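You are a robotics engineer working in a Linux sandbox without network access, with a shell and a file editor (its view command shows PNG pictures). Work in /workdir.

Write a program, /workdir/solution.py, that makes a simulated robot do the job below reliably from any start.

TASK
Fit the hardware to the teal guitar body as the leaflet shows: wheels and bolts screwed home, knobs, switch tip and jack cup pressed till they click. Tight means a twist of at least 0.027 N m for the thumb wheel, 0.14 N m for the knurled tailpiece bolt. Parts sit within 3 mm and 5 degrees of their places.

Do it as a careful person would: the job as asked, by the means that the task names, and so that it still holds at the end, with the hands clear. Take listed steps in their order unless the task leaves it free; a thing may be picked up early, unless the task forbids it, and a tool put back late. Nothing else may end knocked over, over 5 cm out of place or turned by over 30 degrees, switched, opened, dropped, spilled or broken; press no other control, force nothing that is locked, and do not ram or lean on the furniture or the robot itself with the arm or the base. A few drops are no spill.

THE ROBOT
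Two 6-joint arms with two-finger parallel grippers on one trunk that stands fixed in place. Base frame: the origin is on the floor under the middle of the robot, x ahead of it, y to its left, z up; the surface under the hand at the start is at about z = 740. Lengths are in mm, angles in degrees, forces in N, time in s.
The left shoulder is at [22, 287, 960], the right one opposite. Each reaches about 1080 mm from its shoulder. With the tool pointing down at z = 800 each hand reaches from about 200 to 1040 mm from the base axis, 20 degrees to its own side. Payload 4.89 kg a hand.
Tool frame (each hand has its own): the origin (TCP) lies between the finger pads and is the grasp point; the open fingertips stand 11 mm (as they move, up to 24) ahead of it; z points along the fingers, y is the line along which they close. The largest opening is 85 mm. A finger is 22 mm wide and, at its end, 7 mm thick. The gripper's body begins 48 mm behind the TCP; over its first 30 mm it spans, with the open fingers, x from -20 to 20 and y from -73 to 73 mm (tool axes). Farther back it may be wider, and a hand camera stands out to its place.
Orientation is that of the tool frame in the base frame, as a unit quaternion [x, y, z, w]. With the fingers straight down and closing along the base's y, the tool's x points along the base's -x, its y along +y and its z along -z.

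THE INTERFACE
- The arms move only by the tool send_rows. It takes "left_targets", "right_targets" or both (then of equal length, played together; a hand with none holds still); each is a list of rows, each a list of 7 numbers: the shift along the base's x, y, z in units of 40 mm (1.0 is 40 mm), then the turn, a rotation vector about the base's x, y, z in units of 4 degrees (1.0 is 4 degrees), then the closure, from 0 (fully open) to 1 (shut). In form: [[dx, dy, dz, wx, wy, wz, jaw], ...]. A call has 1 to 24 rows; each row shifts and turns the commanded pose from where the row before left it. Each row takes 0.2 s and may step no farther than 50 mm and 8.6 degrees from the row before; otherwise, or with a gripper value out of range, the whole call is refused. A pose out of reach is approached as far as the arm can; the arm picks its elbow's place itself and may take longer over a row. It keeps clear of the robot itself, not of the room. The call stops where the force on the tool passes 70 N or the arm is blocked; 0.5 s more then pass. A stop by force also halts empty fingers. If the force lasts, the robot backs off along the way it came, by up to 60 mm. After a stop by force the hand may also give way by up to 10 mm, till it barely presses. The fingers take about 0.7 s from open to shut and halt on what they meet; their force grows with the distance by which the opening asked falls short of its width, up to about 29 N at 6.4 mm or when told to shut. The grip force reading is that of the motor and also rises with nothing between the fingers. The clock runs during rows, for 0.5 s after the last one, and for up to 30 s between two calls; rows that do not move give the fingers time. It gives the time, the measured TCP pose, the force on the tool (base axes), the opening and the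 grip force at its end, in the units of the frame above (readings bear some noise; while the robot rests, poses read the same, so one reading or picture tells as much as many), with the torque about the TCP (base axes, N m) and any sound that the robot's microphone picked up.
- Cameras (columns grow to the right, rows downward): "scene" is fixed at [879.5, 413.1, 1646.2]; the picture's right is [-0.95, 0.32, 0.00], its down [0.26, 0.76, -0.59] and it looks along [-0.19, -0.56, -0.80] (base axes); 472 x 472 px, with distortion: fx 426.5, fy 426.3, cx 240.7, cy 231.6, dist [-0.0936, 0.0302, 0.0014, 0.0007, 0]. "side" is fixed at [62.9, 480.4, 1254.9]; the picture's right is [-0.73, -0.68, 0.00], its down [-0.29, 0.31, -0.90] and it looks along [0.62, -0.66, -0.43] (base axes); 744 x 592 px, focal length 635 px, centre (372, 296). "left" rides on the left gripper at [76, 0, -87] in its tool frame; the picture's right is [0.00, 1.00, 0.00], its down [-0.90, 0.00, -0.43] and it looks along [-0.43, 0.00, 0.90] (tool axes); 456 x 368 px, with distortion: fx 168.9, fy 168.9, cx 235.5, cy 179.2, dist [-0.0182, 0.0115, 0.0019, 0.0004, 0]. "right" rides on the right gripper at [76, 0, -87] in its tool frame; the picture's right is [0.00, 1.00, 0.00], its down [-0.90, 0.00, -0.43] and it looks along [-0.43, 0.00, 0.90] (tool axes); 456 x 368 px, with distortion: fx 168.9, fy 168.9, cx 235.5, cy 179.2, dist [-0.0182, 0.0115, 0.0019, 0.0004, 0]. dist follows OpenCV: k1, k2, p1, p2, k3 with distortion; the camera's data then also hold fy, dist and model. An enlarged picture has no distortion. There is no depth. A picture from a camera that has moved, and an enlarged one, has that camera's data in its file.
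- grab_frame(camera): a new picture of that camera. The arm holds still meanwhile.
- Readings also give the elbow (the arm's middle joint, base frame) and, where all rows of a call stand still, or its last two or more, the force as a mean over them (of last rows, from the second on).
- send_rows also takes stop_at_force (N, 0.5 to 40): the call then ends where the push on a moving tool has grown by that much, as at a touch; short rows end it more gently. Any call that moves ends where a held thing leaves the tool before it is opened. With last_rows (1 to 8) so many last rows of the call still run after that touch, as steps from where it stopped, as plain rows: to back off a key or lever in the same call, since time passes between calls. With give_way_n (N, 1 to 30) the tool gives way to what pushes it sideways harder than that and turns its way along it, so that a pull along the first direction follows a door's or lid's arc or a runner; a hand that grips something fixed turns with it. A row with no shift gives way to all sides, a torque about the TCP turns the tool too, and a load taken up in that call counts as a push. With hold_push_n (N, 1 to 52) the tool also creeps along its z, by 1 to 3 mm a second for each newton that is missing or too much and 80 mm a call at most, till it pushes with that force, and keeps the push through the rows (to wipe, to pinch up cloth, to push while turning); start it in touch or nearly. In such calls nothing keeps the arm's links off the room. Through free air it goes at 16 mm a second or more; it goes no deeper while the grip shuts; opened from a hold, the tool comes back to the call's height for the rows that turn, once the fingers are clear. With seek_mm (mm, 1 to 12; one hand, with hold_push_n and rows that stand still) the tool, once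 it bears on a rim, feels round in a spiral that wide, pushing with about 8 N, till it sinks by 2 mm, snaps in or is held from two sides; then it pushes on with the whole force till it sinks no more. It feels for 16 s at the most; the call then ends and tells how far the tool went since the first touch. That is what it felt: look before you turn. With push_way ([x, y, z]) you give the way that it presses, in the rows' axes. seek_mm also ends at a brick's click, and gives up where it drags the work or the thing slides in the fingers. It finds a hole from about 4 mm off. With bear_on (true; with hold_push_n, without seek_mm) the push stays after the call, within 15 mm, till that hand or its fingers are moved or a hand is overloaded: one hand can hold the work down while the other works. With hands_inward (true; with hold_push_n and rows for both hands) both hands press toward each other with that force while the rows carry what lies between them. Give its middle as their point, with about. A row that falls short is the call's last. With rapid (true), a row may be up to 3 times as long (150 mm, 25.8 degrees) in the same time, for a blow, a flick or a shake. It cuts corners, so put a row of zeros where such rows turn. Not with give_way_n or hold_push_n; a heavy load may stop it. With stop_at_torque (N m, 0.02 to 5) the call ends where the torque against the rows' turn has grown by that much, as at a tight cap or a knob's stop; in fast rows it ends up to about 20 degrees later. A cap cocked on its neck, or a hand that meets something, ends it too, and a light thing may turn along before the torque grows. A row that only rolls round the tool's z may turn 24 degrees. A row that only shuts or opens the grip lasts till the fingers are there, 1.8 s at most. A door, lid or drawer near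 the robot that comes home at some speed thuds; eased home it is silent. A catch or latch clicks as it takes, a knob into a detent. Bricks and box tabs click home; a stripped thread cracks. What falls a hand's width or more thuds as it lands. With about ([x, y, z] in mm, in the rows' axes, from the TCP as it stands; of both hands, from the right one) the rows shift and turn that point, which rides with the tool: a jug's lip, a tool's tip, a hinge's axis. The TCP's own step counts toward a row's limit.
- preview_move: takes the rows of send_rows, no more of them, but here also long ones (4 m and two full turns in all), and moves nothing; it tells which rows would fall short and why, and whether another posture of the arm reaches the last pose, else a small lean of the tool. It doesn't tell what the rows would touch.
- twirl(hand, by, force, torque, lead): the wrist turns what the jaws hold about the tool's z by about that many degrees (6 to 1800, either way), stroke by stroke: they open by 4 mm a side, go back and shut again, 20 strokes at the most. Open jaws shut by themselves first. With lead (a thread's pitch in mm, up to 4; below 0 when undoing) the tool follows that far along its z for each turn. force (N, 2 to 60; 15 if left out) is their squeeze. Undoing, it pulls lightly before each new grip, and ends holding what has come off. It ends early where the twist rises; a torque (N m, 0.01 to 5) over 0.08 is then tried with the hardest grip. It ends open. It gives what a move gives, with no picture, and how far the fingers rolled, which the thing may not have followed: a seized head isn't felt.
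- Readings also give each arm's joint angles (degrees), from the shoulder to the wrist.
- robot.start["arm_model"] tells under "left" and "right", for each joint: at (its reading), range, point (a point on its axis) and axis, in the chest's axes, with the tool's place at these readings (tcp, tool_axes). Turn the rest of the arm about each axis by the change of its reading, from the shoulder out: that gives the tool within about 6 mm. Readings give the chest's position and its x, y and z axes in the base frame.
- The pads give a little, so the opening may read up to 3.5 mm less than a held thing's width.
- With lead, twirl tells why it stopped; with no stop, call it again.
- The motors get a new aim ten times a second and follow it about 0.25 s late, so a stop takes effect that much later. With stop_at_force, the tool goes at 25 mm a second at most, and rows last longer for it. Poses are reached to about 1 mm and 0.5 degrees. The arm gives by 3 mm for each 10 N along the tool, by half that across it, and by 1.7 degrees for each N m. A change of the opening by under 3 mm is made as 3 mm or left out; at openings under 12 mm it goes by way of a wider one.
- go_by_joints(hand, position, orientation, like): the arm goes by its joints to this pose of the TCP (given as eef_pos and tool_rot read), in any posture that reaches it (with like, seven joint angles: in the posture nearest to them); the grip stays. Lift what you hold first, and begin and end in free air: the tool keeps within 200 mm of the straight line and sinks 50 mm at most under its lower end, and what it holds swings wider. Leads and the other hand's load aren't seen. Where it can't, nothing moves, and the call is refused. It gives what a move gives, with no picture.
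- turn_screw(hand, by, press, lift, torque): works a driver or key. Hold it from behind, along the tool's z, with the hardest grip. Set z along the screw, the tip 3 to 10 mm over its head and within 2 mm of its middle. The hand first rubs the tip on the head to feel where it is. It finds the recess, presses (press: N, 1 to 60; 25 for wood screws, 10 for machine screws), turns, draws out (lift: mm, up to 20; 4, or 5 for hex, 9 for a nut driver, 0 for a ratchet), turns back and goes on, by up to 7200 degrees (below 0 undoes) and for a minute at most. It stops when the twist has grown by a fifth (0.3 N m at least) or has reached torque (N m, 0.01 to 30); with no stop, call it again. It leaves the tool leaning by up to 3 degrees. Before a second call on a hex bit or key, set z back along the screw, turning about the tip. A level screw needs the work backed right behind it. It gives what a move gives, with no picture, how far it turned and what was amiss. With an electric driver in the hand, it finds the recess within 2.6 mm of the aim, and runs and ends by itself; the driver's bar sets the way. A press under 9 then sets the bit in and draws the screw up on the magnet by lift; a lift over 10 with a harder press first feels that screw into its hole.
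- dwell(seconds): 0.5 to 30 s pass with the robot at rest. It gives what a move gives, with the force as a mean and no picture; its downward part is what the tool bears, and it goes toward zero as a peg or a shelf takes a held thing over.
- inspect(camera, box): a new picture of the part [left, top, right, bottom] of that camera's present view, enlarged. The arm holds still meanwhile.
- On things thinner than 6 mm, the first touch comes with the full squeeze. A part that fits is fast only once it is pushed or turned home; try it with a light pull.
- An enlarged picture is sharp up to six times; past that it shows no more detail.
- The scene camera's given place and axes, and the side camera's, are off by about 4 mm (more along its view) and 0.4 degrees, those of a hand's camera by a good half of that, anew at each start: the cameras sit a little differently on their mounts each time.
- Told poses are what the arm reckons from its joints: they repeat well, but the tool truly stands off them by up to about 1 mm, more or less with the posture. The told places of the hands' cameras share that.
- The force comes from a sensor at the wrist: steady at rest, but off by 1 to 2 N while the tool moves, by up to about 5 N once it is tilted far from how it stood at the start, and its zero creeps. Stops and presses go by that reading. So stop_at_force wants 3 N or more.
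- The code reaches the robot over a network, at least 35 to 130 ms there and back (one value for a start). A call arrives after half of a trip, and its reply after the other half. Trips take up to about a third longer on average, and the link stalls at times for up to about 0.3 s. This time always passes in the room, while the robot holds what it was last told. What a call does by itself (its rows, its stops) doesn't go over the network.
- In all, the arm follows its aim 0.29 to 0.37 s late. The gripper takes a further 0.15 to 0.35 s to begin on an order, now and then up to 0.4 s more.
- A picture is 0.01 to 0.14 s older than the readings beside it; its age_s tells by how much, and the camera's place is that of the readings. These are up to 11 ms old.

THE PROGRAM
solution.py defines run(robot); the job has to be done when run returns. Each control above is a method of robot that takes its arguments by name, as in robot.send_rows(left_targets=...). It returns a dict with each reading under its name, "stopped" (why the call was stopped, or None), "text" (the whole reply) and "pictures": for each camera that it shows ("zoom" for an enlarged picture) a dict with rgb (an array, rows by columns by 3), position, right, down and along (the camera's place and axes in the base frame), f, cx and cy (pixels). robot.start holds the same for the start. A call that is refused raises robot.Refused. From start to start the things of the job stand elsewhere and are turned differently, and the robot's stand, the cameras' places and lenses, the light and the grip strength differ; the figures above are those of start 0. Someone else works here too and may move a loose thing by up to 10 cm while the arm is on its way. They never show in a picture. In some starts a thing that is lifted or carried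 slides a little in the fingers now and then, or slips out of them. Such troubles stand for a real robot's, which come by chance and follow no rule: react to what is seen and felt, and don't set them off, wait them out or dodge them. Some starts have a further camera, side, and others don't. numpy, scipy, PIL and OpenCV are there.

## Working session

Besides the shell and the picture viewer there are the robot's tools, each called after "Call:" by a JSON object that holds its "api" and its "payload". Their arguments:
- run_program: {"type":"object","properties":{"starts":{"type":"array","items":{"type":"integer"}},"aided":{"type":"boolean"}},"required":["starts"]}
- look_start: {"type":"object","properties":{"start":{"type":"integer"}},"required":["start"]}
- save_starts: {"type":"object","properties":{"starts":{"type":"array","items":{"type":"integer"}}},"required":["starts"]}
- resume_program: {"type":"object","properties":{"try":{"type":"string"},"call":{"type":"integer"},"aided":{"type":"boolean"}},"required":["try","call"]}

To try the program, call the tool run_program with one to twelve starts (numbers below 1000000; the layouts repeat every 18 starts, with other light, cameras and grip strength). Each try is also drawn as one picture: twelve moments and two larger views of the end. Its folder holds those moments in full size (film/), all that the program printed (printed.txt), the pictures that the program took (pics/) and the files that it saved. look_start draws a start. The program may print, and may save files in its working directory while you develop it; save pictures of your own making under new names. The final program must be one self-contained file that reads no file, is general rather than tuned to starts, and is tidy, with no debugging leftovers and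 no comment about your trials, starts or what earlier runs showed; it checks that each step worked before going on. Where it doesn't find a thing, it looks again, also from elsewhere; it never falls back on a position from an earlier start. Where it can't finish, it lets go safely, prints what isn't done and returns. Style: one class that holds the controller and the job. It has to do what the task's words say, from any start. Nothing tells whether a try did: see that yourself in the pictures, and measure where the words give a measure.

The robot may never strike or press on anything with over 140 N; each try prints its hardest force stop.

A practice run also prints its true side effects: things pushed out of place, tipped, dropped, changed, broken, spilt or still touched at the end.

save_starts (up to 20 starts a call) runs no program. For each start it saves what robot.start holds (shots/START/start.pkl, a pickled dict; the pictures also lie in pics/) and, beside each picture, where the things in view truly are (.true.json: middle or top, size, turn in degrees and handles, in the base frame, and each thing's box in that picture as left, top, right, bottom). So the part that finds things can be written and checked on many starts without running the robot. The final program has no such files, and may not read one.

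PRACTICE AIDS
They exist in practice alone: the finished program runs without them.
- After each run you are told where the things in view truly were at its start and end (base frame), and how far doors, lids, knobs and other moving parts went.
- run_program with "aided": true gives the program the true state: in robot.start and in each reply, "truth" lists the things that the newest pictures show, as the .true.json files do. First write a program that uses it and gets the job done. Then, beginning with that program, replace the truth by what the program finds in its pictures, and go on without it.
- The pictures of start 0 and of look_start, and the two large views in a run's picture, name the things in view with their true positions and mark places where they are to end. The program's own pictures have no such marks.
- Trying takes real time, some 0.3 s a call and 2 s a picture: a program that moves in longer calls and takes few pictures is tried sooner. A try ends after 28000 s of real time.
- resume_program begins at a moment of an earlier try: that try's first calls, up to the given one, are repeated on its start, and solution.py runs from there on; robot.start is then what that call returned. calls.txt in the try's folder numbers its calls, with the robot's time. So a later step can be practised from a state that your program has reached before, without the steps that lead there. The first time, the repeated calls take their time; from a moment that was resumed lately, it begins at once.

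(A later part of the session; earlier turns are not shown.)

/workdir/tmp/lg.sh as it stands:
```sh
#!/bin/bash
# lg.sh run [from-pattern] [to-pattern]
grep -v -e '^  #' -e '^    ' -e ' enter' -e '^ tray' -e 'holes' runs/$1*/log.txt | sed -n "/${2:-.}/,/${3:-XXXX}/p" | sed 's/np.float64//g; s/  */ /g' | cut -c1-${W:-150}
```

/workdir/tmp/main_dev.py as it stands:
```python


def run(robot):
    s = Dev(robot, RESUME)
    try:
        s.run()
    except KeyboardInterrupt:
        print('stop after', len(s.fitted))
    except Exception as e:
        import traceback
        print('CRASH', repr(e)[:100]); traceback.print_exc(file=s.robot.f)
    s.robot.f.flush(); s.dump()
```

Call:
{"api": "run_program", "payload": {"starts": [300,302,307,308,310,311,315], "aided": true}}

```text
start 300: the program ran to its end; ended at 1066 s after 575 calls; force stops 0; side effects: none; picture: runs/045_start300/film.png
truly, at the start (base frame, mm): cream pickup middle [662.0, -573.0, 754.0], turned -176.0 degrees; cream pickup middle [824.0, -581.0, 754.0], turned 63.0 degrees; six-saddle bridge middle [480.0, -549.0, 746.0], turned -88.0 degrees; tailpiece middle [558.0, -622.0, 746.0], turned 43.0 degrees; cream switch ring middle [582.0, 45.0, 765.0], turned -90.0 degrees; thumb wheel middle [630.0, 70.0, 766.0], turned -90.0 degrees; knurled tailpiece bolt middle [745.0, 70.0, 758.0], turned -90.0 degrees; orange ribbed knob middle [415.0, -78.0, 748.0], turned -98.0 degrees; black ribbed knob middle [413.0, -178.0, 748.0], turned 140.0 degrees; thumb wheel middle [675.0, 62.0, 758.0], turned -79.0 degrees; knurled tailpiece bolt middle [745.0, 20.0, 758.0], turned -90.0 degrees; orange ribbed knob middle [638.0, 133.0, 748.0], turned 75.0 degrees; black ribbed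 knob middle [517.0, 16.0, 748.0], turned -142.0 degrees; cream switch tip middle [714.0, 51.0, 761.0], turned -101.0 degrees; jack cup middle [685.0, 20.0, 759.0], turned -90.0 degrees; black lead middle [619.0, 216.0, 743.0]
truly, at the end (base frame, mm): cream pickup middle [610.0, -262.0, 783.0], turned -90.0 degrees; cream pickup middle [610.0, -358.0, 783.0], turned 90.0 degrees; six-saddle bridge middle [480.0, -549.0, 746.0], turned -88.0 degrees; tailpiece middle [558.0, -622.0, 746.0], turned 43.0 degrees; cream switch ring middle [693.0, -420.0, 786.0], turned -83.0 degrees; thumb wheel middle [630.0, 70.0, 766.0], turned -90.0 degrees; knurled tailpiece bolt middle [745.0, 70.0, 758.0], turned -90.0 degrees; orange ribbed knob middle [415.0, -78.0, 748.0], turned -98.0 degrees; black ribbed knob middle [413.0, -178.0, 748.0], turned 140.0 degrees; thumb wheel middle [675.0, 62.0, 758.0], turned -79.0 degrees; knurled tailpiece bolt middle [745.0, 20.0, 758.0], turned -90.0 degrees; orange ribbed knob middle [638.0, 133.0, 748.0], turned 75.0 degrees; black ribbed knob middle [517.0, 16.0, 748.0], turned -142.0 degrees; cream switch tip middle [693.0, -420.0, 805.0], turned -67.0 degrees; jack cup middle [565.0, -92.0, 781.0], turned -172.0 degrees; black plug middle [500.0, 309.0, 746.0], turned 129.0 degrees
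T switch ring it sits badly in the fingers
T switch ring it is no longer there
T switch ring it sits badly in the fingers
T switch ring it is no longer there
T switch ring it sits badly in the fingers
T switch ring it is no longer there

start 302: the program ran to its end; ended at 533 s after 295 calls; force stops 0; side effects: none; picture: runs/045_start302/film.png
truly, at the start (base frame, mm): cream pickup middle [803.0, -443.0, 754.0], turned -92.0 degrees; cream pickup middle [843.0, -527.0, 754.0], turned -150.0 degrees; six-saddle bridge middle [925.0, -471.0, 746.0], turned -29.0 degrees; tailpiece middle [669.0, -493.0, 746.0], turned 129.0 degrees; cream switch ring middle [732.0, 145.0, 765.0], turned -90.0 degrees; thumb wheel middle [780.0, 170.0, 766.0], turned -90.0 degrees; knurled tailpiece bolt middle [895.0, 170.0, 758.0], turned -90.0 degrees; orange ribbed knob middle [592.0, 103.0, 748.0], turned -142.0 degrees; black ribbed knob middle [639.0, 169.0, 748.0], turned -138.0 degrees; thumb wheel middle [780.0, 120.0, 766.0], turned -90.0 degrees; knurled tailpiece bolt middle [895.0, 120.0, 758.0], turned -90.0 degrees; orange ribbed knob middle [700.0, 228.0, 748.0], turned -144.0 degrees; black ribbed knob middle [998.0, 113.0, 748.0], turned -92.0 degrees; cream switch tip middle [771.0, 145.0, 761.0], turned 170.0 degrees; jack cup middle [835.0, 120.0, 759.0], turned -90.0 degrees; teal guitar body middle [760.0, -173.0, 775.0], turned -90.0 degrees
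truly, at the end (base frame, mm): cream pickup middle [760.0, -162.0, 783.0], turned -90.0 degrees; cream pickup middle [760.0, -258.0, 783.0], turned -90.0 degrees; six-saddle bridge middle [925.0, -471.0, 746.0], turned -29.0 degrees; tailpiece middle [669.0, -493.0, 746.0], turned 129.0 degrees; cream switch ring middle [843.0, -320.0, 786.0], turned -105.0 degrees; thumb wheel middle [780.0, 170.0, 766.0], turned -90.0 degrees; knurled tailpiece bolt middle [895.0, 170.0, 758.0], turned -90.0 degrees; orange ribbed knob middle [592.0, 103.0, 748.0], turned -142.0 degrees; black ribbed knob middle [639.0, 169.0, 748.0], turned -138.0 degrees; thumb wheel middle [780.0, 120.0, 766.0], turned -90.0 degrees; knurled tailpiece bolt middle [895.0, 120.0, 758.0], turned -90.0 degrees; orange ribbed knob middle [700.0, 228.0, 748.0], turned -144.0 degrees; black ribbed knob middle [998.0, 113.0, 748.0], turned -92.0 degrees; cream switch tip middle [843.0, -320.0, 805.0], turned -74.0 degrees; jack cup middle [715.0, 8.0, 781.0], turned -90.0 degrees; black plug middle [650.0, 409.0, 746.0], turned 129.0 degrees

start 307: the program ran to its end; ended at 705 s after 355 calls; force stops 0; side effects: none; picture: runs/045_start307/film.png
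truly, at the start (base frame, mm): cream pickup middle [873.0, -621.0, 754.0], turned 106.0 degrees; cream pickup middle [734.0, -644.0, 754.0], turned 8.0 degrees; six-saddle bridge middle [652.0, -620.0, 746.0], turned 119.0 degrees; tailpiece middle [554.0, -608.0, 746.0], turned -44.0 degrees; cream switch ring middle [682.0, -5.0, 765.0], turned -90.0 degrees; thumb wheel middle [730.0, 20.0, 766.0], turned -90.0 degrees; knurled tailpiece bolt middle [845.0, 20.0, 758.0], turned -90.0 degrees; orange ribbed knob middle [609.0, -46.0, 748.0], turned -67.0 degrees; black ribbed knob middle [925.0, 44.0, 748.0], turned -29.0 degrees; thumb wheel middle [730.0, -30.0, 766.0], turned -90.0 degrees; knurled tailpiece bolt middle [845.0, -30.0, 758.0], turned -90.0 degrees; orange ribbed knob middle [592.0, 79.0, 748.0], turned -108.0 degrees; black ribbed knob middle [534.0, -53.0, 748.0], turned 16.0 degrees; cream switch tip middle [784.0, -9.0, 761.0], turned -136.0 degrees; jack cup middle [785.0, -30.0, 759.0], turned -90.0 degrees; black lead middle [619.0, 166.0, 743.0]
truly, at the end (base frame, mm): cream pickup middle [711.0, -408.0, 783.0], turned 90.0 degrees; cream pickup middle [710.0, -312.0, 783.0], turned 90.0 degrees; six-saddle bridge middle [652.0, -620.0, 746.0], turned 119.0 degrees; tailpiece middle [554.0, -608.0, 746.0], turned -44.0 degrees; cream switch ring middle [793.0, -469.0, 786.0], turned 145.0 degrees; thumb wheel middle [730.0, 20.0, 766.0], turned -90.0 degrees; knurled tailpiece bolt middle [845.0, 20.0, 758.0], turned -90.0 degrees; orange ribbed knob middle [609.0, -46.0, 748.0], turned -67.0 degrees; black ribbed knob middle [925.0, 44.0, 748.0], turned -29.0 degrees; thumb wheel middle [730.0, -30.0, 766.0], turned -90.0 degrees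; knurled tailpiece bolt middle [845.0, -30.0, 758.0], turned -90.0 degrees; orange ribbed knob middle [592.0, 79.0, 748.0], turned -108.0 degrees; black ribbed knob middle [534.0, -53.0, 748.0], turned 16.0 degrees; cream switch tip middle [793.0, -470.0, 805.0], turned 172.0 degrees; jack cup middle [665.0, -142.0, 781.0], turned 2.0 degrees; black plug middle [600.0, 259.0, 746.0], turned 129.0 degrees
T switch ring it sits badly in the fingers
T switch ring it is no longer there
T switch tip it lies too awkwardly

start 308: the program ran to its end; ended at 1232 s after 600 calls; force stops 0; side effects: none; picture: runs/045_start308/film.png
truly, at the start (base frame, mm): cream pickup middle [970.0, -473.0, 754.0], turned 99.0 degrees; cream pickup middle [864.0, -493.0, 754.0], turned -79.0 degrees; six-saddle bridge middle [760.0, -510.0, 746.0], turned 178.0 degrees; tailpiece middle [655.0, -495.0, 746.0], turned 64.0 degrees; cream switch ring middle [732.0, 145.0, 765.0], turned -90.0 degrees; thumb wheel middle [780.0, 170.0, 766.0], turned -90.0 degrees; knurled tailpiece bolt middle [895.0, 170.0, 758.0], turned -90.0 degrees; orange ribbed knob middle [647.0, 216.0, 748.0], turned 86.0 degrees; black ribbed knob middle [583.0, 115.0, 748.0], turned 81.0 degrees; thumb wheel middle [780.0, 120.0, 766.0], turned -90.0 degrees; knurled tailpiece bolt middle [895.0, 120.0, 758.0], turned -90.0 degrees; orange ribbed knob middle [855.0, 228.0, 748.0], turned -128.0 degrees; black ribbed knob middle [566.0, -36.0, 748.0], turned 79.0 degrees; cream switch tip middle [731.0, 109.0, 761.0], turned -98.0 degrees; jack cup middle [835.0, 120.0, 759.0], turned -90.0 degrees; black lead middle [669.0, 316.0, 743.0]
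truly, at the end (base frame, mm): cream pickup middle [760.0, -258.0, 783.0], turned 90.0 degrees; cream pickup middle [760.0, -162.0, 783.0], turned -90.0 degrees; six-saddle bridge middle [760.0, -510.0, 746.0], turned 178.0 degrees; tailpiece middle [655.0, -495.0, 746.0], turned 64.0 degrees; cream switch ring middle [843.0, -320.0, 786.0], turned -43.0 degrees; thumb wheel middle [780.0, 170.0, 766.0], turned -90.0 degrees; knurled tailpiece bolt middle [895.0, 170.0, 758.0], turned -90.0 degrees; orange ribbed knob middle [647.0, 216.0, 748.0], turned 86.0 degrees; black ribbed knob middle [583.0, 115.0, 748.0], turned 81.0 degrees; thumb wheel middle [780.0, 120.0, 766.0], turned -90.0 degrees; knurled tailpiece bolt middle [895.0, 120.0, 758.0], turned -90.0 degrees; orange ribbed knob middle [855.0, 228.0, 748.0], turned -128.0 degrees; black ribbed knob middle [566.0, -36.0, 748.0], turned 79.0 degrees; cream switch tip middle [843.0, -320.0, 805.0], turned -5.0 degrees; jack cup middle [763.0, 68.0, 752.0], turned -101.0 degrees; black lead middle [669.0, 316.0, 743.0]
T switch tip the arm was stopped (stopped in 
T switch tip it is not on its site
T jack cup it is nowhere to be seen
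T jack cup there is no way to take it
stop after 14

start 310: the program ran to its end; ended at 683 s after 353 calls; force stops 0; side effects: none; picture: runs/045_start310/film.png
truly, at the start (base frame, mm): cream pickup middle [929.0, -606.0, 754.0], turned 153.0 degrees; cream pickup middle [799.0, -593.0, 754.0], turned -7.0 degrees; six-saddle bridge middle [565.0, -589.0, 746.0], turned -120.0 degrees; tailpiece middle [679.0, -618.0, 746.0], turned -96.0 degrees; cream switch ring middle [682.0, 45.0, 765.0], turned -90.0 degrees; thumb wheel middle [730.0, 70.0, 766.0], turned -90.0 degrees; knurled tailpiece bolt middle [845.0, 70.0, 758.0], turned -90.0 degrees; orange ribbed knob middle [580.0, 122.0, 748.0], turned 134.0 degrees; black ribbed knob middle [571.0, 57.0, 748.0], turned -80.0 degrees; thumb wheel middle [730.0, 20.0, 766.0], turned -90.0 degrees; knurled tailpiece bolt middle [845.0, 20.0, 758.0], turned -90.0 degrees; orange ribbed knob middle [800.0, 136.0, 748.0], turned -98.0 degrees; black ribbed knob middle [748.0, 140.0, 748.0], turned 171.0 degrees; cream switch tip middle [670.0, 22.0, 761.0], turned -136.0 degrees; jack cup middle [785.0, 20.0, 759.0], turned -90.0 degrees; black lead middle [619.0, 216.0, 743.0]
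truly, at the end (base frame, mm): cream pickup middle [710.0, -358.0, 783.0], turned 90.0 degrees; cream pickup middle [710.0, -262.0, 783.0], turned -90.0 degrees; six-saddle bridge middle [565.0, -589.0, 746.0], turned -120.0 degrees; tailpiece middle [679.0, -618.0, 746.0], turned -96.0 degrees; cream switch ring middle [793.0, -420.0, 786.0], turned -120.0 degrees; thumb wheel middle [730.0, 70.0, 766.0], turned -90.0 degrees; knurled tailpiece bolt middle [845.0, 70.0, 758.0], turned -90.0 degrees; orange ribbed knob middle [580.0, 122.0, 748.0], turned 134.0 degrees; black ribbed knob middle [571.0, 57.0, 748.0], turned -80.0 degrees; thumb wheel middle [730.0, 20.0, 766.0], turned -90.0 degrees; knurled tailpiece bolt middle [845.0, 20.0, 758.0], turned -90.0 degrees; orange ribbed knob middle [800.0, 136.0, 748.0], turned -98.0 degrees; black ribbed knob middle [748.0, 140.0, 748.0], turned 171.0 degrees; cream switch tip middle [793.0, -420.0, 805.0], turned 156.0 degrees; jack cup middle [665.0, -92.0, 781.0], turned 157.0 degrees; black plug middle [600.0, 309.0, 746.0], turned 129.0 degrees
T jack cup it lies too awkwardly
T jack cup it lies too awkwardly
T jack cup it lies too awkwardly

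start 311: the program ran to its end; ended at 1262 s after 600 calls; force stops 0; side effects: none; picture: runs/045_start311/film.png
truly, at the start (base frame, mm): cream pickup middle [811.0, -547.0, 754.0], turned 80.0 degrees; cream pickup middle [651.0, -548.0, 754.0], turned 24.0 degrees; six-saddle bridge middle [551.0, -530.0, 746.0], turned 94.0 degrees; tailpiece middle [479.0, -594.0, 746.0], turned -53.0 degrees; cream switch ring middle [582.0, 95.0, 765.0], turned -90.0 degrees; thumb wheel middle [630.0, 120.0, 766.0], turned -90.0 degrees; knurled tailpiece bolt middle [745.0, 120.0, 758.0], turned -90.0 degrees; orange ribbed knob middle [443.0, 159.0, 748.0], turned -6.0 degrees; black ribbed knob middle [515.0, 162.0, 748.0], turned -138.0 degrees; thumb wheel middle [630.0, 70.0, 766.0], turned -90.0 degrees; knurled tailpiece bolt middle [745.0, 70.0, 758.0], turned -90.0 degrees; orange ribbed knob middle [415.0, -99.0, 748.0], turned 130.0 degrees; black ribbed knob middle [453.0, 47.0, 748.0], turned -26.0 degrees; cream switch tip middle [597.0, 51.0, 761.0], turned -57.0 degrees; jack cup middle [685.0, 70.0, 759.0], turned -90.0 degrees; teal guitar body middle [610.0, -223.0, 775.0], turned -90.0 degrees
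truly, at the end (base frame, mm): cream pickup middle [610.0, -308.0, 783.0], turned 90.0 degrees; cream pickup middle [610.0, -212.0, 783.0], turned 90.0 degrees; six-saddle bridge middle [551.0, -530.0, 746.0], turned 94.0 degrees; tailpiece middle [479.0, -594.0, 746.0], turned -53.0 degrees; cream switch ring middle [693.0, -370.0, 786.0], turned -89.0 degrees; thumb wheel middle [630.0, 120.0, 766.0], turned -90.0 degrees; knurled tailpiece bolt middle [745.0, 120.0, 758.0], turned -90.0 degrees; orange ribbed knob middle [443.0, 159.0, 748.0], turned -6.0 degrees; black ribbed knob middle [515.0, 162.0, 748.0], turned -138.0 degrees; thumb wheel middle [630.0, 70.0, 766.0], turned -90.0 degrees; knurled tailpiece bolt middle [745.0, 70.0, 758.0], turned -90.0 degrees; orange ribbed knob middle [415.0, -99.0, 748.0], turned 130.0 degrees; black ribbed knob middle [453.0, 47.0, 748.0], turned -26.0 degrees; cream switch tip middle [693.0, -370.0, 804.0], turned -161.0 degrees; jack cup middle [622.0, 32.0, 754.0], turned 86.0 degrees; teal guitar body middle [610.0, -223.0, 775.0], turned -90.0 degrees
T pickup the fingers met something
T jack cup it is nowhere to be seen
T jack cup it is nowhere to be seen
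stop after 14

start 315: the program ran to its end; ended at 531 s after 289 calls; force stops 0; side effects: none; picture: runs/045_start315/film.png
truly, at the start (base frame, mm): cream pickup middle [857.0, -498.0, 754.0], turned -90.0 degrees; cream pickup middle [853.0, -579.0, 754.0], turned 17.0 degrees; six-saddle bridge middle [607.0, -525.0, 746.0], turned -156.0 degrees; tailpiece middle [704.0, -538.0, 746.0], turned -102.0 degrees; cream switch ring middle [732.0, 95.0, 765.0], turned -90.0 degrees; thumb wheel middle [780.0, 120.0, 766.0], turned -90.0 degrees; knurled tailpiece bolt middle [895.0, 120.0, 758.0], turned -90.0 degrees; orange ribbed knob middle [656.0, 111.0, 748.0], turned -147.0 degrees; black ribbed knob middle [588.0, 236.0, 748.0], turned -121.0 degrees; thumb wheel middle [780.0, 70.0, 766.0], turned -90.0 degrees; knurled tailpiece bolt middle [895.0, 70.0, 758.0], turned -90.0 degrees; orange ribbed knob middle [608.0, 111.0, 748.0], turned -20.0 degrees; black ribbed knob middle [564.0, -35.0, 748.0], turned 134.0 degrees; cream switch tip middle [756.0, 137.0, 761.0], turned 0.0 degrees; jack cup middle [835.0, 70.0, 759.0], turned -90.0 degrees; black lead middle [669.0, 266.0, 743.0]
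truly, at the end (base frame, mm): cream pickup middle [760.0, -212.0, 783.0], turned -90.0 degrees; cream pickup middle [760.0, -307.0, 783.0], turned 90.0 degrees; six-saddle bridge middle [607.0, -525.0, 746.0], turned -156.0 degrees; tailpiece middle [704.0, -538.0, 746.0], turned -102.0 degrees; cream switch ring middle [844.0, -370.0, 786.0], turned -90.0 degrees; thumb wheel middle [778.0, 127.0, 765.0], turned -88.0 degrees; knurled tailpiece bolt middle [895.0, 120.0, 758.0], turned -90.0 degrees; orange ribbed knob middle [656.0, 111.0, 748.0], turned -147.0 degrees; black ribbed knob middle [588.0, 236.0, 748.0], turned -121.0 degrees; thumb wheel middle [780.0, 70.0, 766.0], turned -90.0 degrees; knurled tailpiece bolt middle [895.0, 70.0, 758.0], turned -90.0 degrees; orange ribbed knob middle [608.0, 111.0, 748.0], turned -20.0 degrees; black ribbed knob middle [564.0, -35.0, 748.0], turned 134.0 degrees; cream switch tip middle [843.0, -370.0, 805.0], turned 153.0 degrees; jack cup middle [715.0, -42.0, 781.0], turned -91.0 degrees; black plug middle [650.0, 359.0, 746.0], turned 129.0 degrees
```

```bash
cd /workdir; for r in 308 311; do echo == $r; tmp/lg.sh 045_start$r "step jack cup 0" | grep -v "survey" | head -32; done
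```

```text
== 308
 === step jack cup 0 call 339
 plan left [0. 0. 0.] [834.4 119.85 784.07] 42.0 True 0.0
[78] sight jack cup [-0.16 -0.26 0.33] 0.0 0.81
 DROPPED jack cup [726.3 8.6 861.5]
 TROUBLE dropped on purpose
 === step jack cup 1 call 347
[79] body [ 0.17 -0.11 1.12] -0.14 0.75 0.78
[80] on site jack cup [ -0.38 -4.5 -12.98] 0.0 0.09
[83] examine jack cup [761.67 67.82 751.52] 72.0 0.33 0.53 0.79
[90] examine jack cup [912.22 7.68 772.25] 68.3 0.0 0.36 0.91
[93] examine jack cup [611.88 494.08 755.37] 73.83 0.01 0.36 0.84
[96] examine jack cup [965.8 445.31 752.03] 72.0 0.02 0.38 0.86
[99] examine jack cup [ 765.55 -283.71 802.16] 79.54 0.0 0.0 0.76
[101] examine jack cup [ 539.93 -457.53 754.02] 69.84 0.0 0.0 0.76
[104] examine jack cup [ 811.77 -297.07 804.86] 113.66 0.0 0.0 1.05
[106] examine jack cup [ 774.91 -314.33 781.09] 72.0 0.04 0.0 0.95
[108] examine jack cup [ 777.68 -339.14 781.14] 72.0 0.0 0.31 0.8
[111] examine jack cup [ 689.62 -301.8 802.03] 88.21 0.0 0.0 1.34
[113] examine jack cup [ 642.51 -344.03 797.18] 167.2 0.0 0.0 0.82
[115] examine jack cup [ 663.45 -328.11 795.4 ] 150.67 0.0 0.0 0.75
 TROUBLE it is nowhere to be seen
 === step jack cup 2 call 462
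[116] body [-0.05 0.01 1.31] -0.14 0.75 0.78
[117] on site jack cup [ -5.49 -2.41 -14.78] -0.0 0.1
[120] examine jack cup [761.82 67.75 751.54] 72.0 0.47 0.56 0.81
[124] examine jack cup [762.43 67.39 751.48] 72.0 0.52 0.57 0.86
[129] examine jack cup [912.33 7.45 772.37] 68.48 0.0 0.36 0.9
[132] examine jack cup [726.71 467.86 754.37] 108.19 0.0 0.0 0.8
[135] examine jack cup [972.21 442.48 758. ] 107.46 0.01 0.0 0.82
[138] examine jack cup [ 764.16 -282.91 796.78] 73.84 0.0 0.0 0.83
[140] examine jack cup [ 538.98 -443.6 752.86] 107.3 0.0 0.0 0.76
[143] examine jack cup [ 755.02 -312.06 781.43] 148.79 0.01 0.0 1.04
== 311
 === step jack cup 0 call 280
 plan right [0. 0. 0.] [685.12 69.25 784.02] 42.0 True 0.0
[66] sight jack cup [-0.61 1.08 0.32] 0.0 0.8
 DROPPED jack cup [576.2 -42.4 860.3]
 TROUBLE dropped on purpose
 === step jack cup 1 call 287
[67] body [-0.04 -0.04 1.04] 0.14 0.74 0.8
[68] on site jack cup [-2.63 -4.42 -9.64] -0.0 0.09
[71] examine jack cup [392.64 18.76 756.76] 79.2 0.0 0.46 0.82
[73] examine jack cup [392.95 -10.25 754.76] 79.13 0.0 0.45 0.82
[77] examine jack cup [283.07 60.18 755.21] 79.33 0.01 0.0 0.76
[83] examine jack cup [311.66 224.94 751.53] 60.61 0.01 0.0 0.86
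[86] examine jack cup [825.04 392.13 754.6 ] 99.8 0.01 0.47 0.87
[88] examine jack cup [641.07 360.32 752.1 ] 77.31 0.19 0.41 0.81
[92] examine jack cup [ 708.78 -301.09 794.9 ] 12.85 0.0 0.0 1.27
[94] examine jack cup [ 690.04 -362.23 796.11] 0.0 0.12 0.0 1.01
[96] examine jack cup [ 631.82 -364.89 781.02] 72.0 0.03 0.0 0.85
[99] examine jack cup [ 570.37 -353.81 797.12] 72.0 0.0 0.0 1.63
 TROUBLE it is nowhere to be seen
 === step jack cup 2 call 394
[100] body [0.12 0.45 1.06] 0.15 0.73 0.8
[101] on site jack cup [ 0.14 -4.37 -14.08] 0.0 0.09
[104] examine jack cup [388.16 -9.77 751.99] 80.67 0.0 0.52 0.83
[106] examine jack cup [393.4 13.78 751.89] 79.29 0.0 0.44 0.83
[111] examine jack cup [ 284.7 -215.47 758.29] 59.78 0.0 0.0 0.81
[115] examine jack cup [764.04 -45.06 775.68] 75.76 0.0 0.41 0.88
[118] examine jack cup [307.4 227.36 752.03] 68.4 0.01 0.0 0.93
[120] examine jack cup [340.3 266.38 751.89] 78.16 0.01 0.0 0.77
[122] examine jack cup [396.64 239.16 754.19] 99.05 0.0 0.47 0.76
[125] examine jack cup [825.43 391.38 754.67] 96.69 0.0 0.37 0.78
[129] examine jack cup [ 686.73 -364.01 799.45] 72.0 0.11 0.0 1.03
[131] examine jack cup [ 713.06 -287.98 796.87] 72.0 0.0 0.0 0.94
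```

```bash
cd /workdir && for r in 300 307; do echo == $r; sed -n '/step switch ring 1/,/step switch tip 0/p' runs/045_start$r/log.txt | grep -A9 "sight switch ring" | grep -v "off \[" | grep -e sight -e " r 1 " -e " r 4 " -e "hold" | cut -c1-150 | head -30; done; tmp/lg.sh 045_start308 "step switch tip 0" "step jack cup 0" | head -40
```

```text
== 300
[31] sight switch ring [-0.31  0.    0.53] 0.0 0.92
  #123 t220/1 r 1  [605.7, -56.1, 825.3] [0.2, -30.1, -0.2] F[0.4, 0.9, 0.1] Tz-0.09 w38.4 g0.1 
  #126 t223/3 r 1  [605.9, -55.5, 810.1] [0.1, -30.3, -0.3] F[-0.6, 0.7, 6.3] Tz-0.12 w38.4 g0.8 
  #127 t225/2 r 1  [606.0, -56.0, 810.5] [0.1, -30.0, -0.4] F[-0.7, -1.4, 7.5] Tz-0.07 w34.6 g2.8 
  #128 t226/2 r 4  [606.2, -55.5, 832.3] [0.0, -29.8, 0.0] F[0.3, 0.9, -0.5] Tz-0.1 w33.4 g0.0 
[36] sight switch ring [ 9.81  7.58 -0.03] 0.0 0.0
[66] sight switch ring [-0.36  0.31 -0.29] 0.0 0.93
  #228 t437/1 r 1  [605.9, -56.5, 825.1] [-0.2, -30.1, 0.2] F[0.0, 0.8, -0.6] Tz-0.1 w38.4 g0.0 
  #231 t441/2 r 1  [606.3, -56.2, 810.2] [-0.1, -30.4, 0.0] F[-0.6, 0.7, 5.9] Tz-0.12 w38.4 g1.2 
  #232 t442/3 r 1  [606.4, -56.7, 810.5] [-0.1, -30.0, -0.1] F[-0.3, -1.1, 7.2] Tz-0.15 w34.6 g3.1 
  #233 t443/2 r 4  [606.7, -56.0, 832.1] [-0.2, -29.8, 0.2] F[0.2, 0.9, -1.2] Tz-0.12 w33.4 g0.1 
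[71] sight switch ring [-7.3   8.01 -0.03] 0.0 0.0
[99] sight switch ring [-0.19  0.14 -0.01] 0.0 0.93
  #329 t647/1 r 1  [607.4, -57.1, 825.2] [-0.1, -30.0, 0.3] F[0.4, 0.1, -0.5] Tz-0.06 w38.4 g0.1 
  #332 t650/2 r 1  [607.4, -56.7, 810.2] [0.0, -30.2, 0.0] F[-0.6, 0.6, 5.6] Tz-0.09 w38.4 g1.0 
  #333 t652/3 r 1  [607.5, -57.1, 810.5] [0.1, -30.0, -0.4] F[-0.7, -1.5, 6.4] Tz-0.11 w34.6 g3.0 
  #334 t653/2 r 4  [607.4, -57.5, 832.0] [-0.1, -29.9, 0.0] F[0.3, 0.9, -1.6] Tz-0.12 w33.4 g0.2 
[104] sight switch ring [-5.41  8.23  0.01] 0.0 0.0
[120] sight switch ring [-0.11  0.13  0.07] 0.0 0.93
  #406 t779/1 r 1  [608.0, -57.4, 825.2] [0.0, -29.8, 0.0] F[0.4, 0.2, -0.8] Tz-0.07 w38.4 g0.0 
  #409 t783/2 r 1  [607.9, -57.2, 810.2] [0.1, -30.0, -0.3] F[-0.3, 0.4, 5.5] Tz-0.1 w38.4 g0.6 
  #410 t784/2 r 1  [608.1, -57.8, 810.5] [0.2, -30.3, -0.6] F[-0.3, -1.7, 6.3] Tz-0.12 w34.6 g2.1 
  #411 t785/2 r 4  [608.2, -57.7, 832.2] [0.1, -30.0, -0.3] F[0.7, 0.8, -1.1] Tz-0.11 w34.6 g1.9 
== 307
[30] sight switch ring [-0.15 -0.07  0.1 ] 0.0 0.93
  #126 t240/2 r 1  [708.0, -74.4, 780.7] [-89.8, -29.9, -0.1] F[-0.5, -0.9, -0.8] Tz0.08 w38.4 g0.0 
  #129 t244/1 r 1  [708.5, -74.0, 765.1] [-89.8, -29.9, 0.0] F[-1.8, -2.8, 6.0] Tz0.05 w38.4 g0.1 
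  #130 t246/2 r 1  [708.5, -73.2, 765.5] [-89.8, -29.9, 0.0] F[-0.6, -0.6, 6.5] Tz0.03 w34.3 g5.0 
  #131 t248/2 r 4  [708.3, -74.0, 787.1] [-89.8, -29.9, 0.0] F[-0.3, -0.9, -1.4] Tz0.03 w34.3 g5.1 
[35] sight switch ring [-6.87  9.85  0.  ] 0.0 0.0
[61] sight switch ring [-0.42 -0.05  0.05] 0.0 0.97
  #223 t444/1 r 1  [722.1, -72.8, 780.0] [75.2, 30.1, 0.1] F[-0.5, -1.6, -0.9] Tz0.05 w38.4 g0.0 
  #226 t448/2 r 1  [722.3, -72.5, 764.9] [75.2, 30.2, -0.0] F[-2.2, -3.0, 6.1] Tz0.03 w38.4 g0.5 
  #227 t450/4 r 1  [721.1, -71.4, 765.3] [75.2, 30.0, -0.0] F[-0.8, -1.1, 0.2] Tz0.06 w34.3 g0.6 stopped in row 1 (right hand): the held thing left th
  #228 t452/4 r 4  [720.9, -71.3, 790.5] [75.2, 30.1, -0.1] F[-0.8, -1.3, -1.6] Tz0.04 w34.3 g0.1 
 === step switch tip 0 call 166
 plan right [ 9.48 0. -0. ] [735.8 109.21 781.23] 26.0 False 84.0
[37] sight switch tip [-0.7 0.45 -0.03] 84.0 0.67
[38] hold switch tip [0.14 0.72 0.2 ] [ 0. -0.02 0.03] 0.63
 plan right [119.84 55. 0. ] [761.02 12.75 809.04] 26.0 False 0.0
[39] sight switch tip [-1.31 1.25 -0.23] 84.0 0.73
[40] hold switch tip [-2.88 0.5 -0.07] [-0.06 4.15 -0. ] 0.72
 plan right [0. 0. 0.] [769.19 -1.49 815.89] 26.0 True 0.0
[41] sight switch tip [ 3.05 0.21 -0.3 ] 0.0 0.84
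 DROPPED switch tip [ 852.9 -319.6 856. ]
 TROUBLE dropped on purpose
 === step switch tip 1 call 198
[42] body [ 0.15 -0.1 1.59] -0.15 0.75 0.77
[43] on site switch tip [-2.33 -3.95 9.94] 0.0 0.26
[44] on site switch tip [-0.22 -1.23 10.35] 0.0 0.3
[45] survey [ 852.9 -319.6 740. ]
[47] examine switch tip [ 843.87 -257.23 791.09] 84.0 0.66 0.73 1.77
 plan right [85.93 0. 0. ] [ 843.52 -262.19 810.5 ] 26.0 False 84.0
[48] sight switch tip [-0.19 -0.12 -0.05] 84.0 0.81
 TROUBLE the arm was stopped (stopped in row 11 (right hand): the held thing left the tool; the commanded pose is now the measured one)
 === step switch tip 2 call 221
[49] body [-0.01 0.1 1.22] -0.16 0.75 0.77
[50] on site switch tip [-3.22 -4.16 11.82] 0.0 0.25
[51] survey [ 799.8 -239. 740. ]
[53] examine switch tip [ 921.49 -175.58 748.75] 84.0 0.56 0.74 1.56
 plan right [-25.52 -5. 0. ] [ 911.83 -170.97 769.03] 26.0 False 84.0
[54] sight switch tip [-0.06 0.18 0.01] 84.0 0.76
[55] hold switch tip [-0.2 0.17 -0.3 ] [ 0. 0.15 -0. ] 0.68
 plan right [119.84 55. 0. ] [850.93 -69.5 809.04] 26.0 False 0.0
[56] sight switch tip [-1.36 1.35 -0.25] 84.0 0.77
[57] hold switch tip [-0.31 0.27 0.15] [0.06 0.03 0. ] 0.85
 plan right [0. 0. 0.] [859.1 -83.74 815.89] 26.0 True 0.0
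[58] sight switch tip [ 2.32 0.37 -0.25] 0.0 0.86
[59] hold switch tip [ 2.06 0.24 -4.31] [-0.34 6.29 -0.03] 0.77
[60] site [ 1.04 0.55 -0.06] 0.0 0.67
 foot switch tip 17.74
 pushed 17.56 False
[61] on site switch tip [-2.21 -3.83 9.77] 0.0 0.25
[62] on site switch tip [-0.4 -1.39 10.87] 0.0 0.28
 TROUBLE it is not on its site
```

```bash
cd /workdir; ls; wc -l src/*.py; cat final.sh; cat build.sh
```

```text
__pycache__
build.sh
final.sh
pics
runs
shots
solution.py
src
start0
tmp
   126 src/10_geometry.py
   104 src/20_shapes.py
   170 src/25_models.py
    43 src/28_maps.py
   181 src/30_vision.py
   216 src/35_finding.py
    78 src/38_grasps.py
   262 src/40_motion.py
   251 src/45_survey.py
   345 src/50_handling.py
   215 src/60_job.py
  1991 total
#!/bin/bash
# writes the final program to $1 (default solution.py)
out=${1:-solution.py}
(cat src/*.py | grep -v '^ *self\.debug('; printf '\n\ndef run(robot):\n    Fitter(robot).run()\n') > $out && python -m py_compile $out && wc -l $out
#!/bin/bash
# usage: [DROP="{'all': .5}"] [SEED=0] build.sh [snapshot]
(cat src/*.py tmp/dev.py; echo "DROP = ${DROP:-dict()}; SEED = ${SEED:-0}; STOP = ${STOP:-99}; TUMBLE = ${TUMBLE:-0}; SKIP = ${SKIP:-()}; MAXCALLS = ${MAXCALLS:-1400}; MAXTIME = ${MAXTIME:-99999}; MAXTROUBLE = ${MAXTROUBLE:-6}"; if [ -n "$1" ]; then echo "RESUME = '$1'"; else echo "RESUME = None"; fi; cat tmp/main_dev.py) > solution.py && python -c "import solution"
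```

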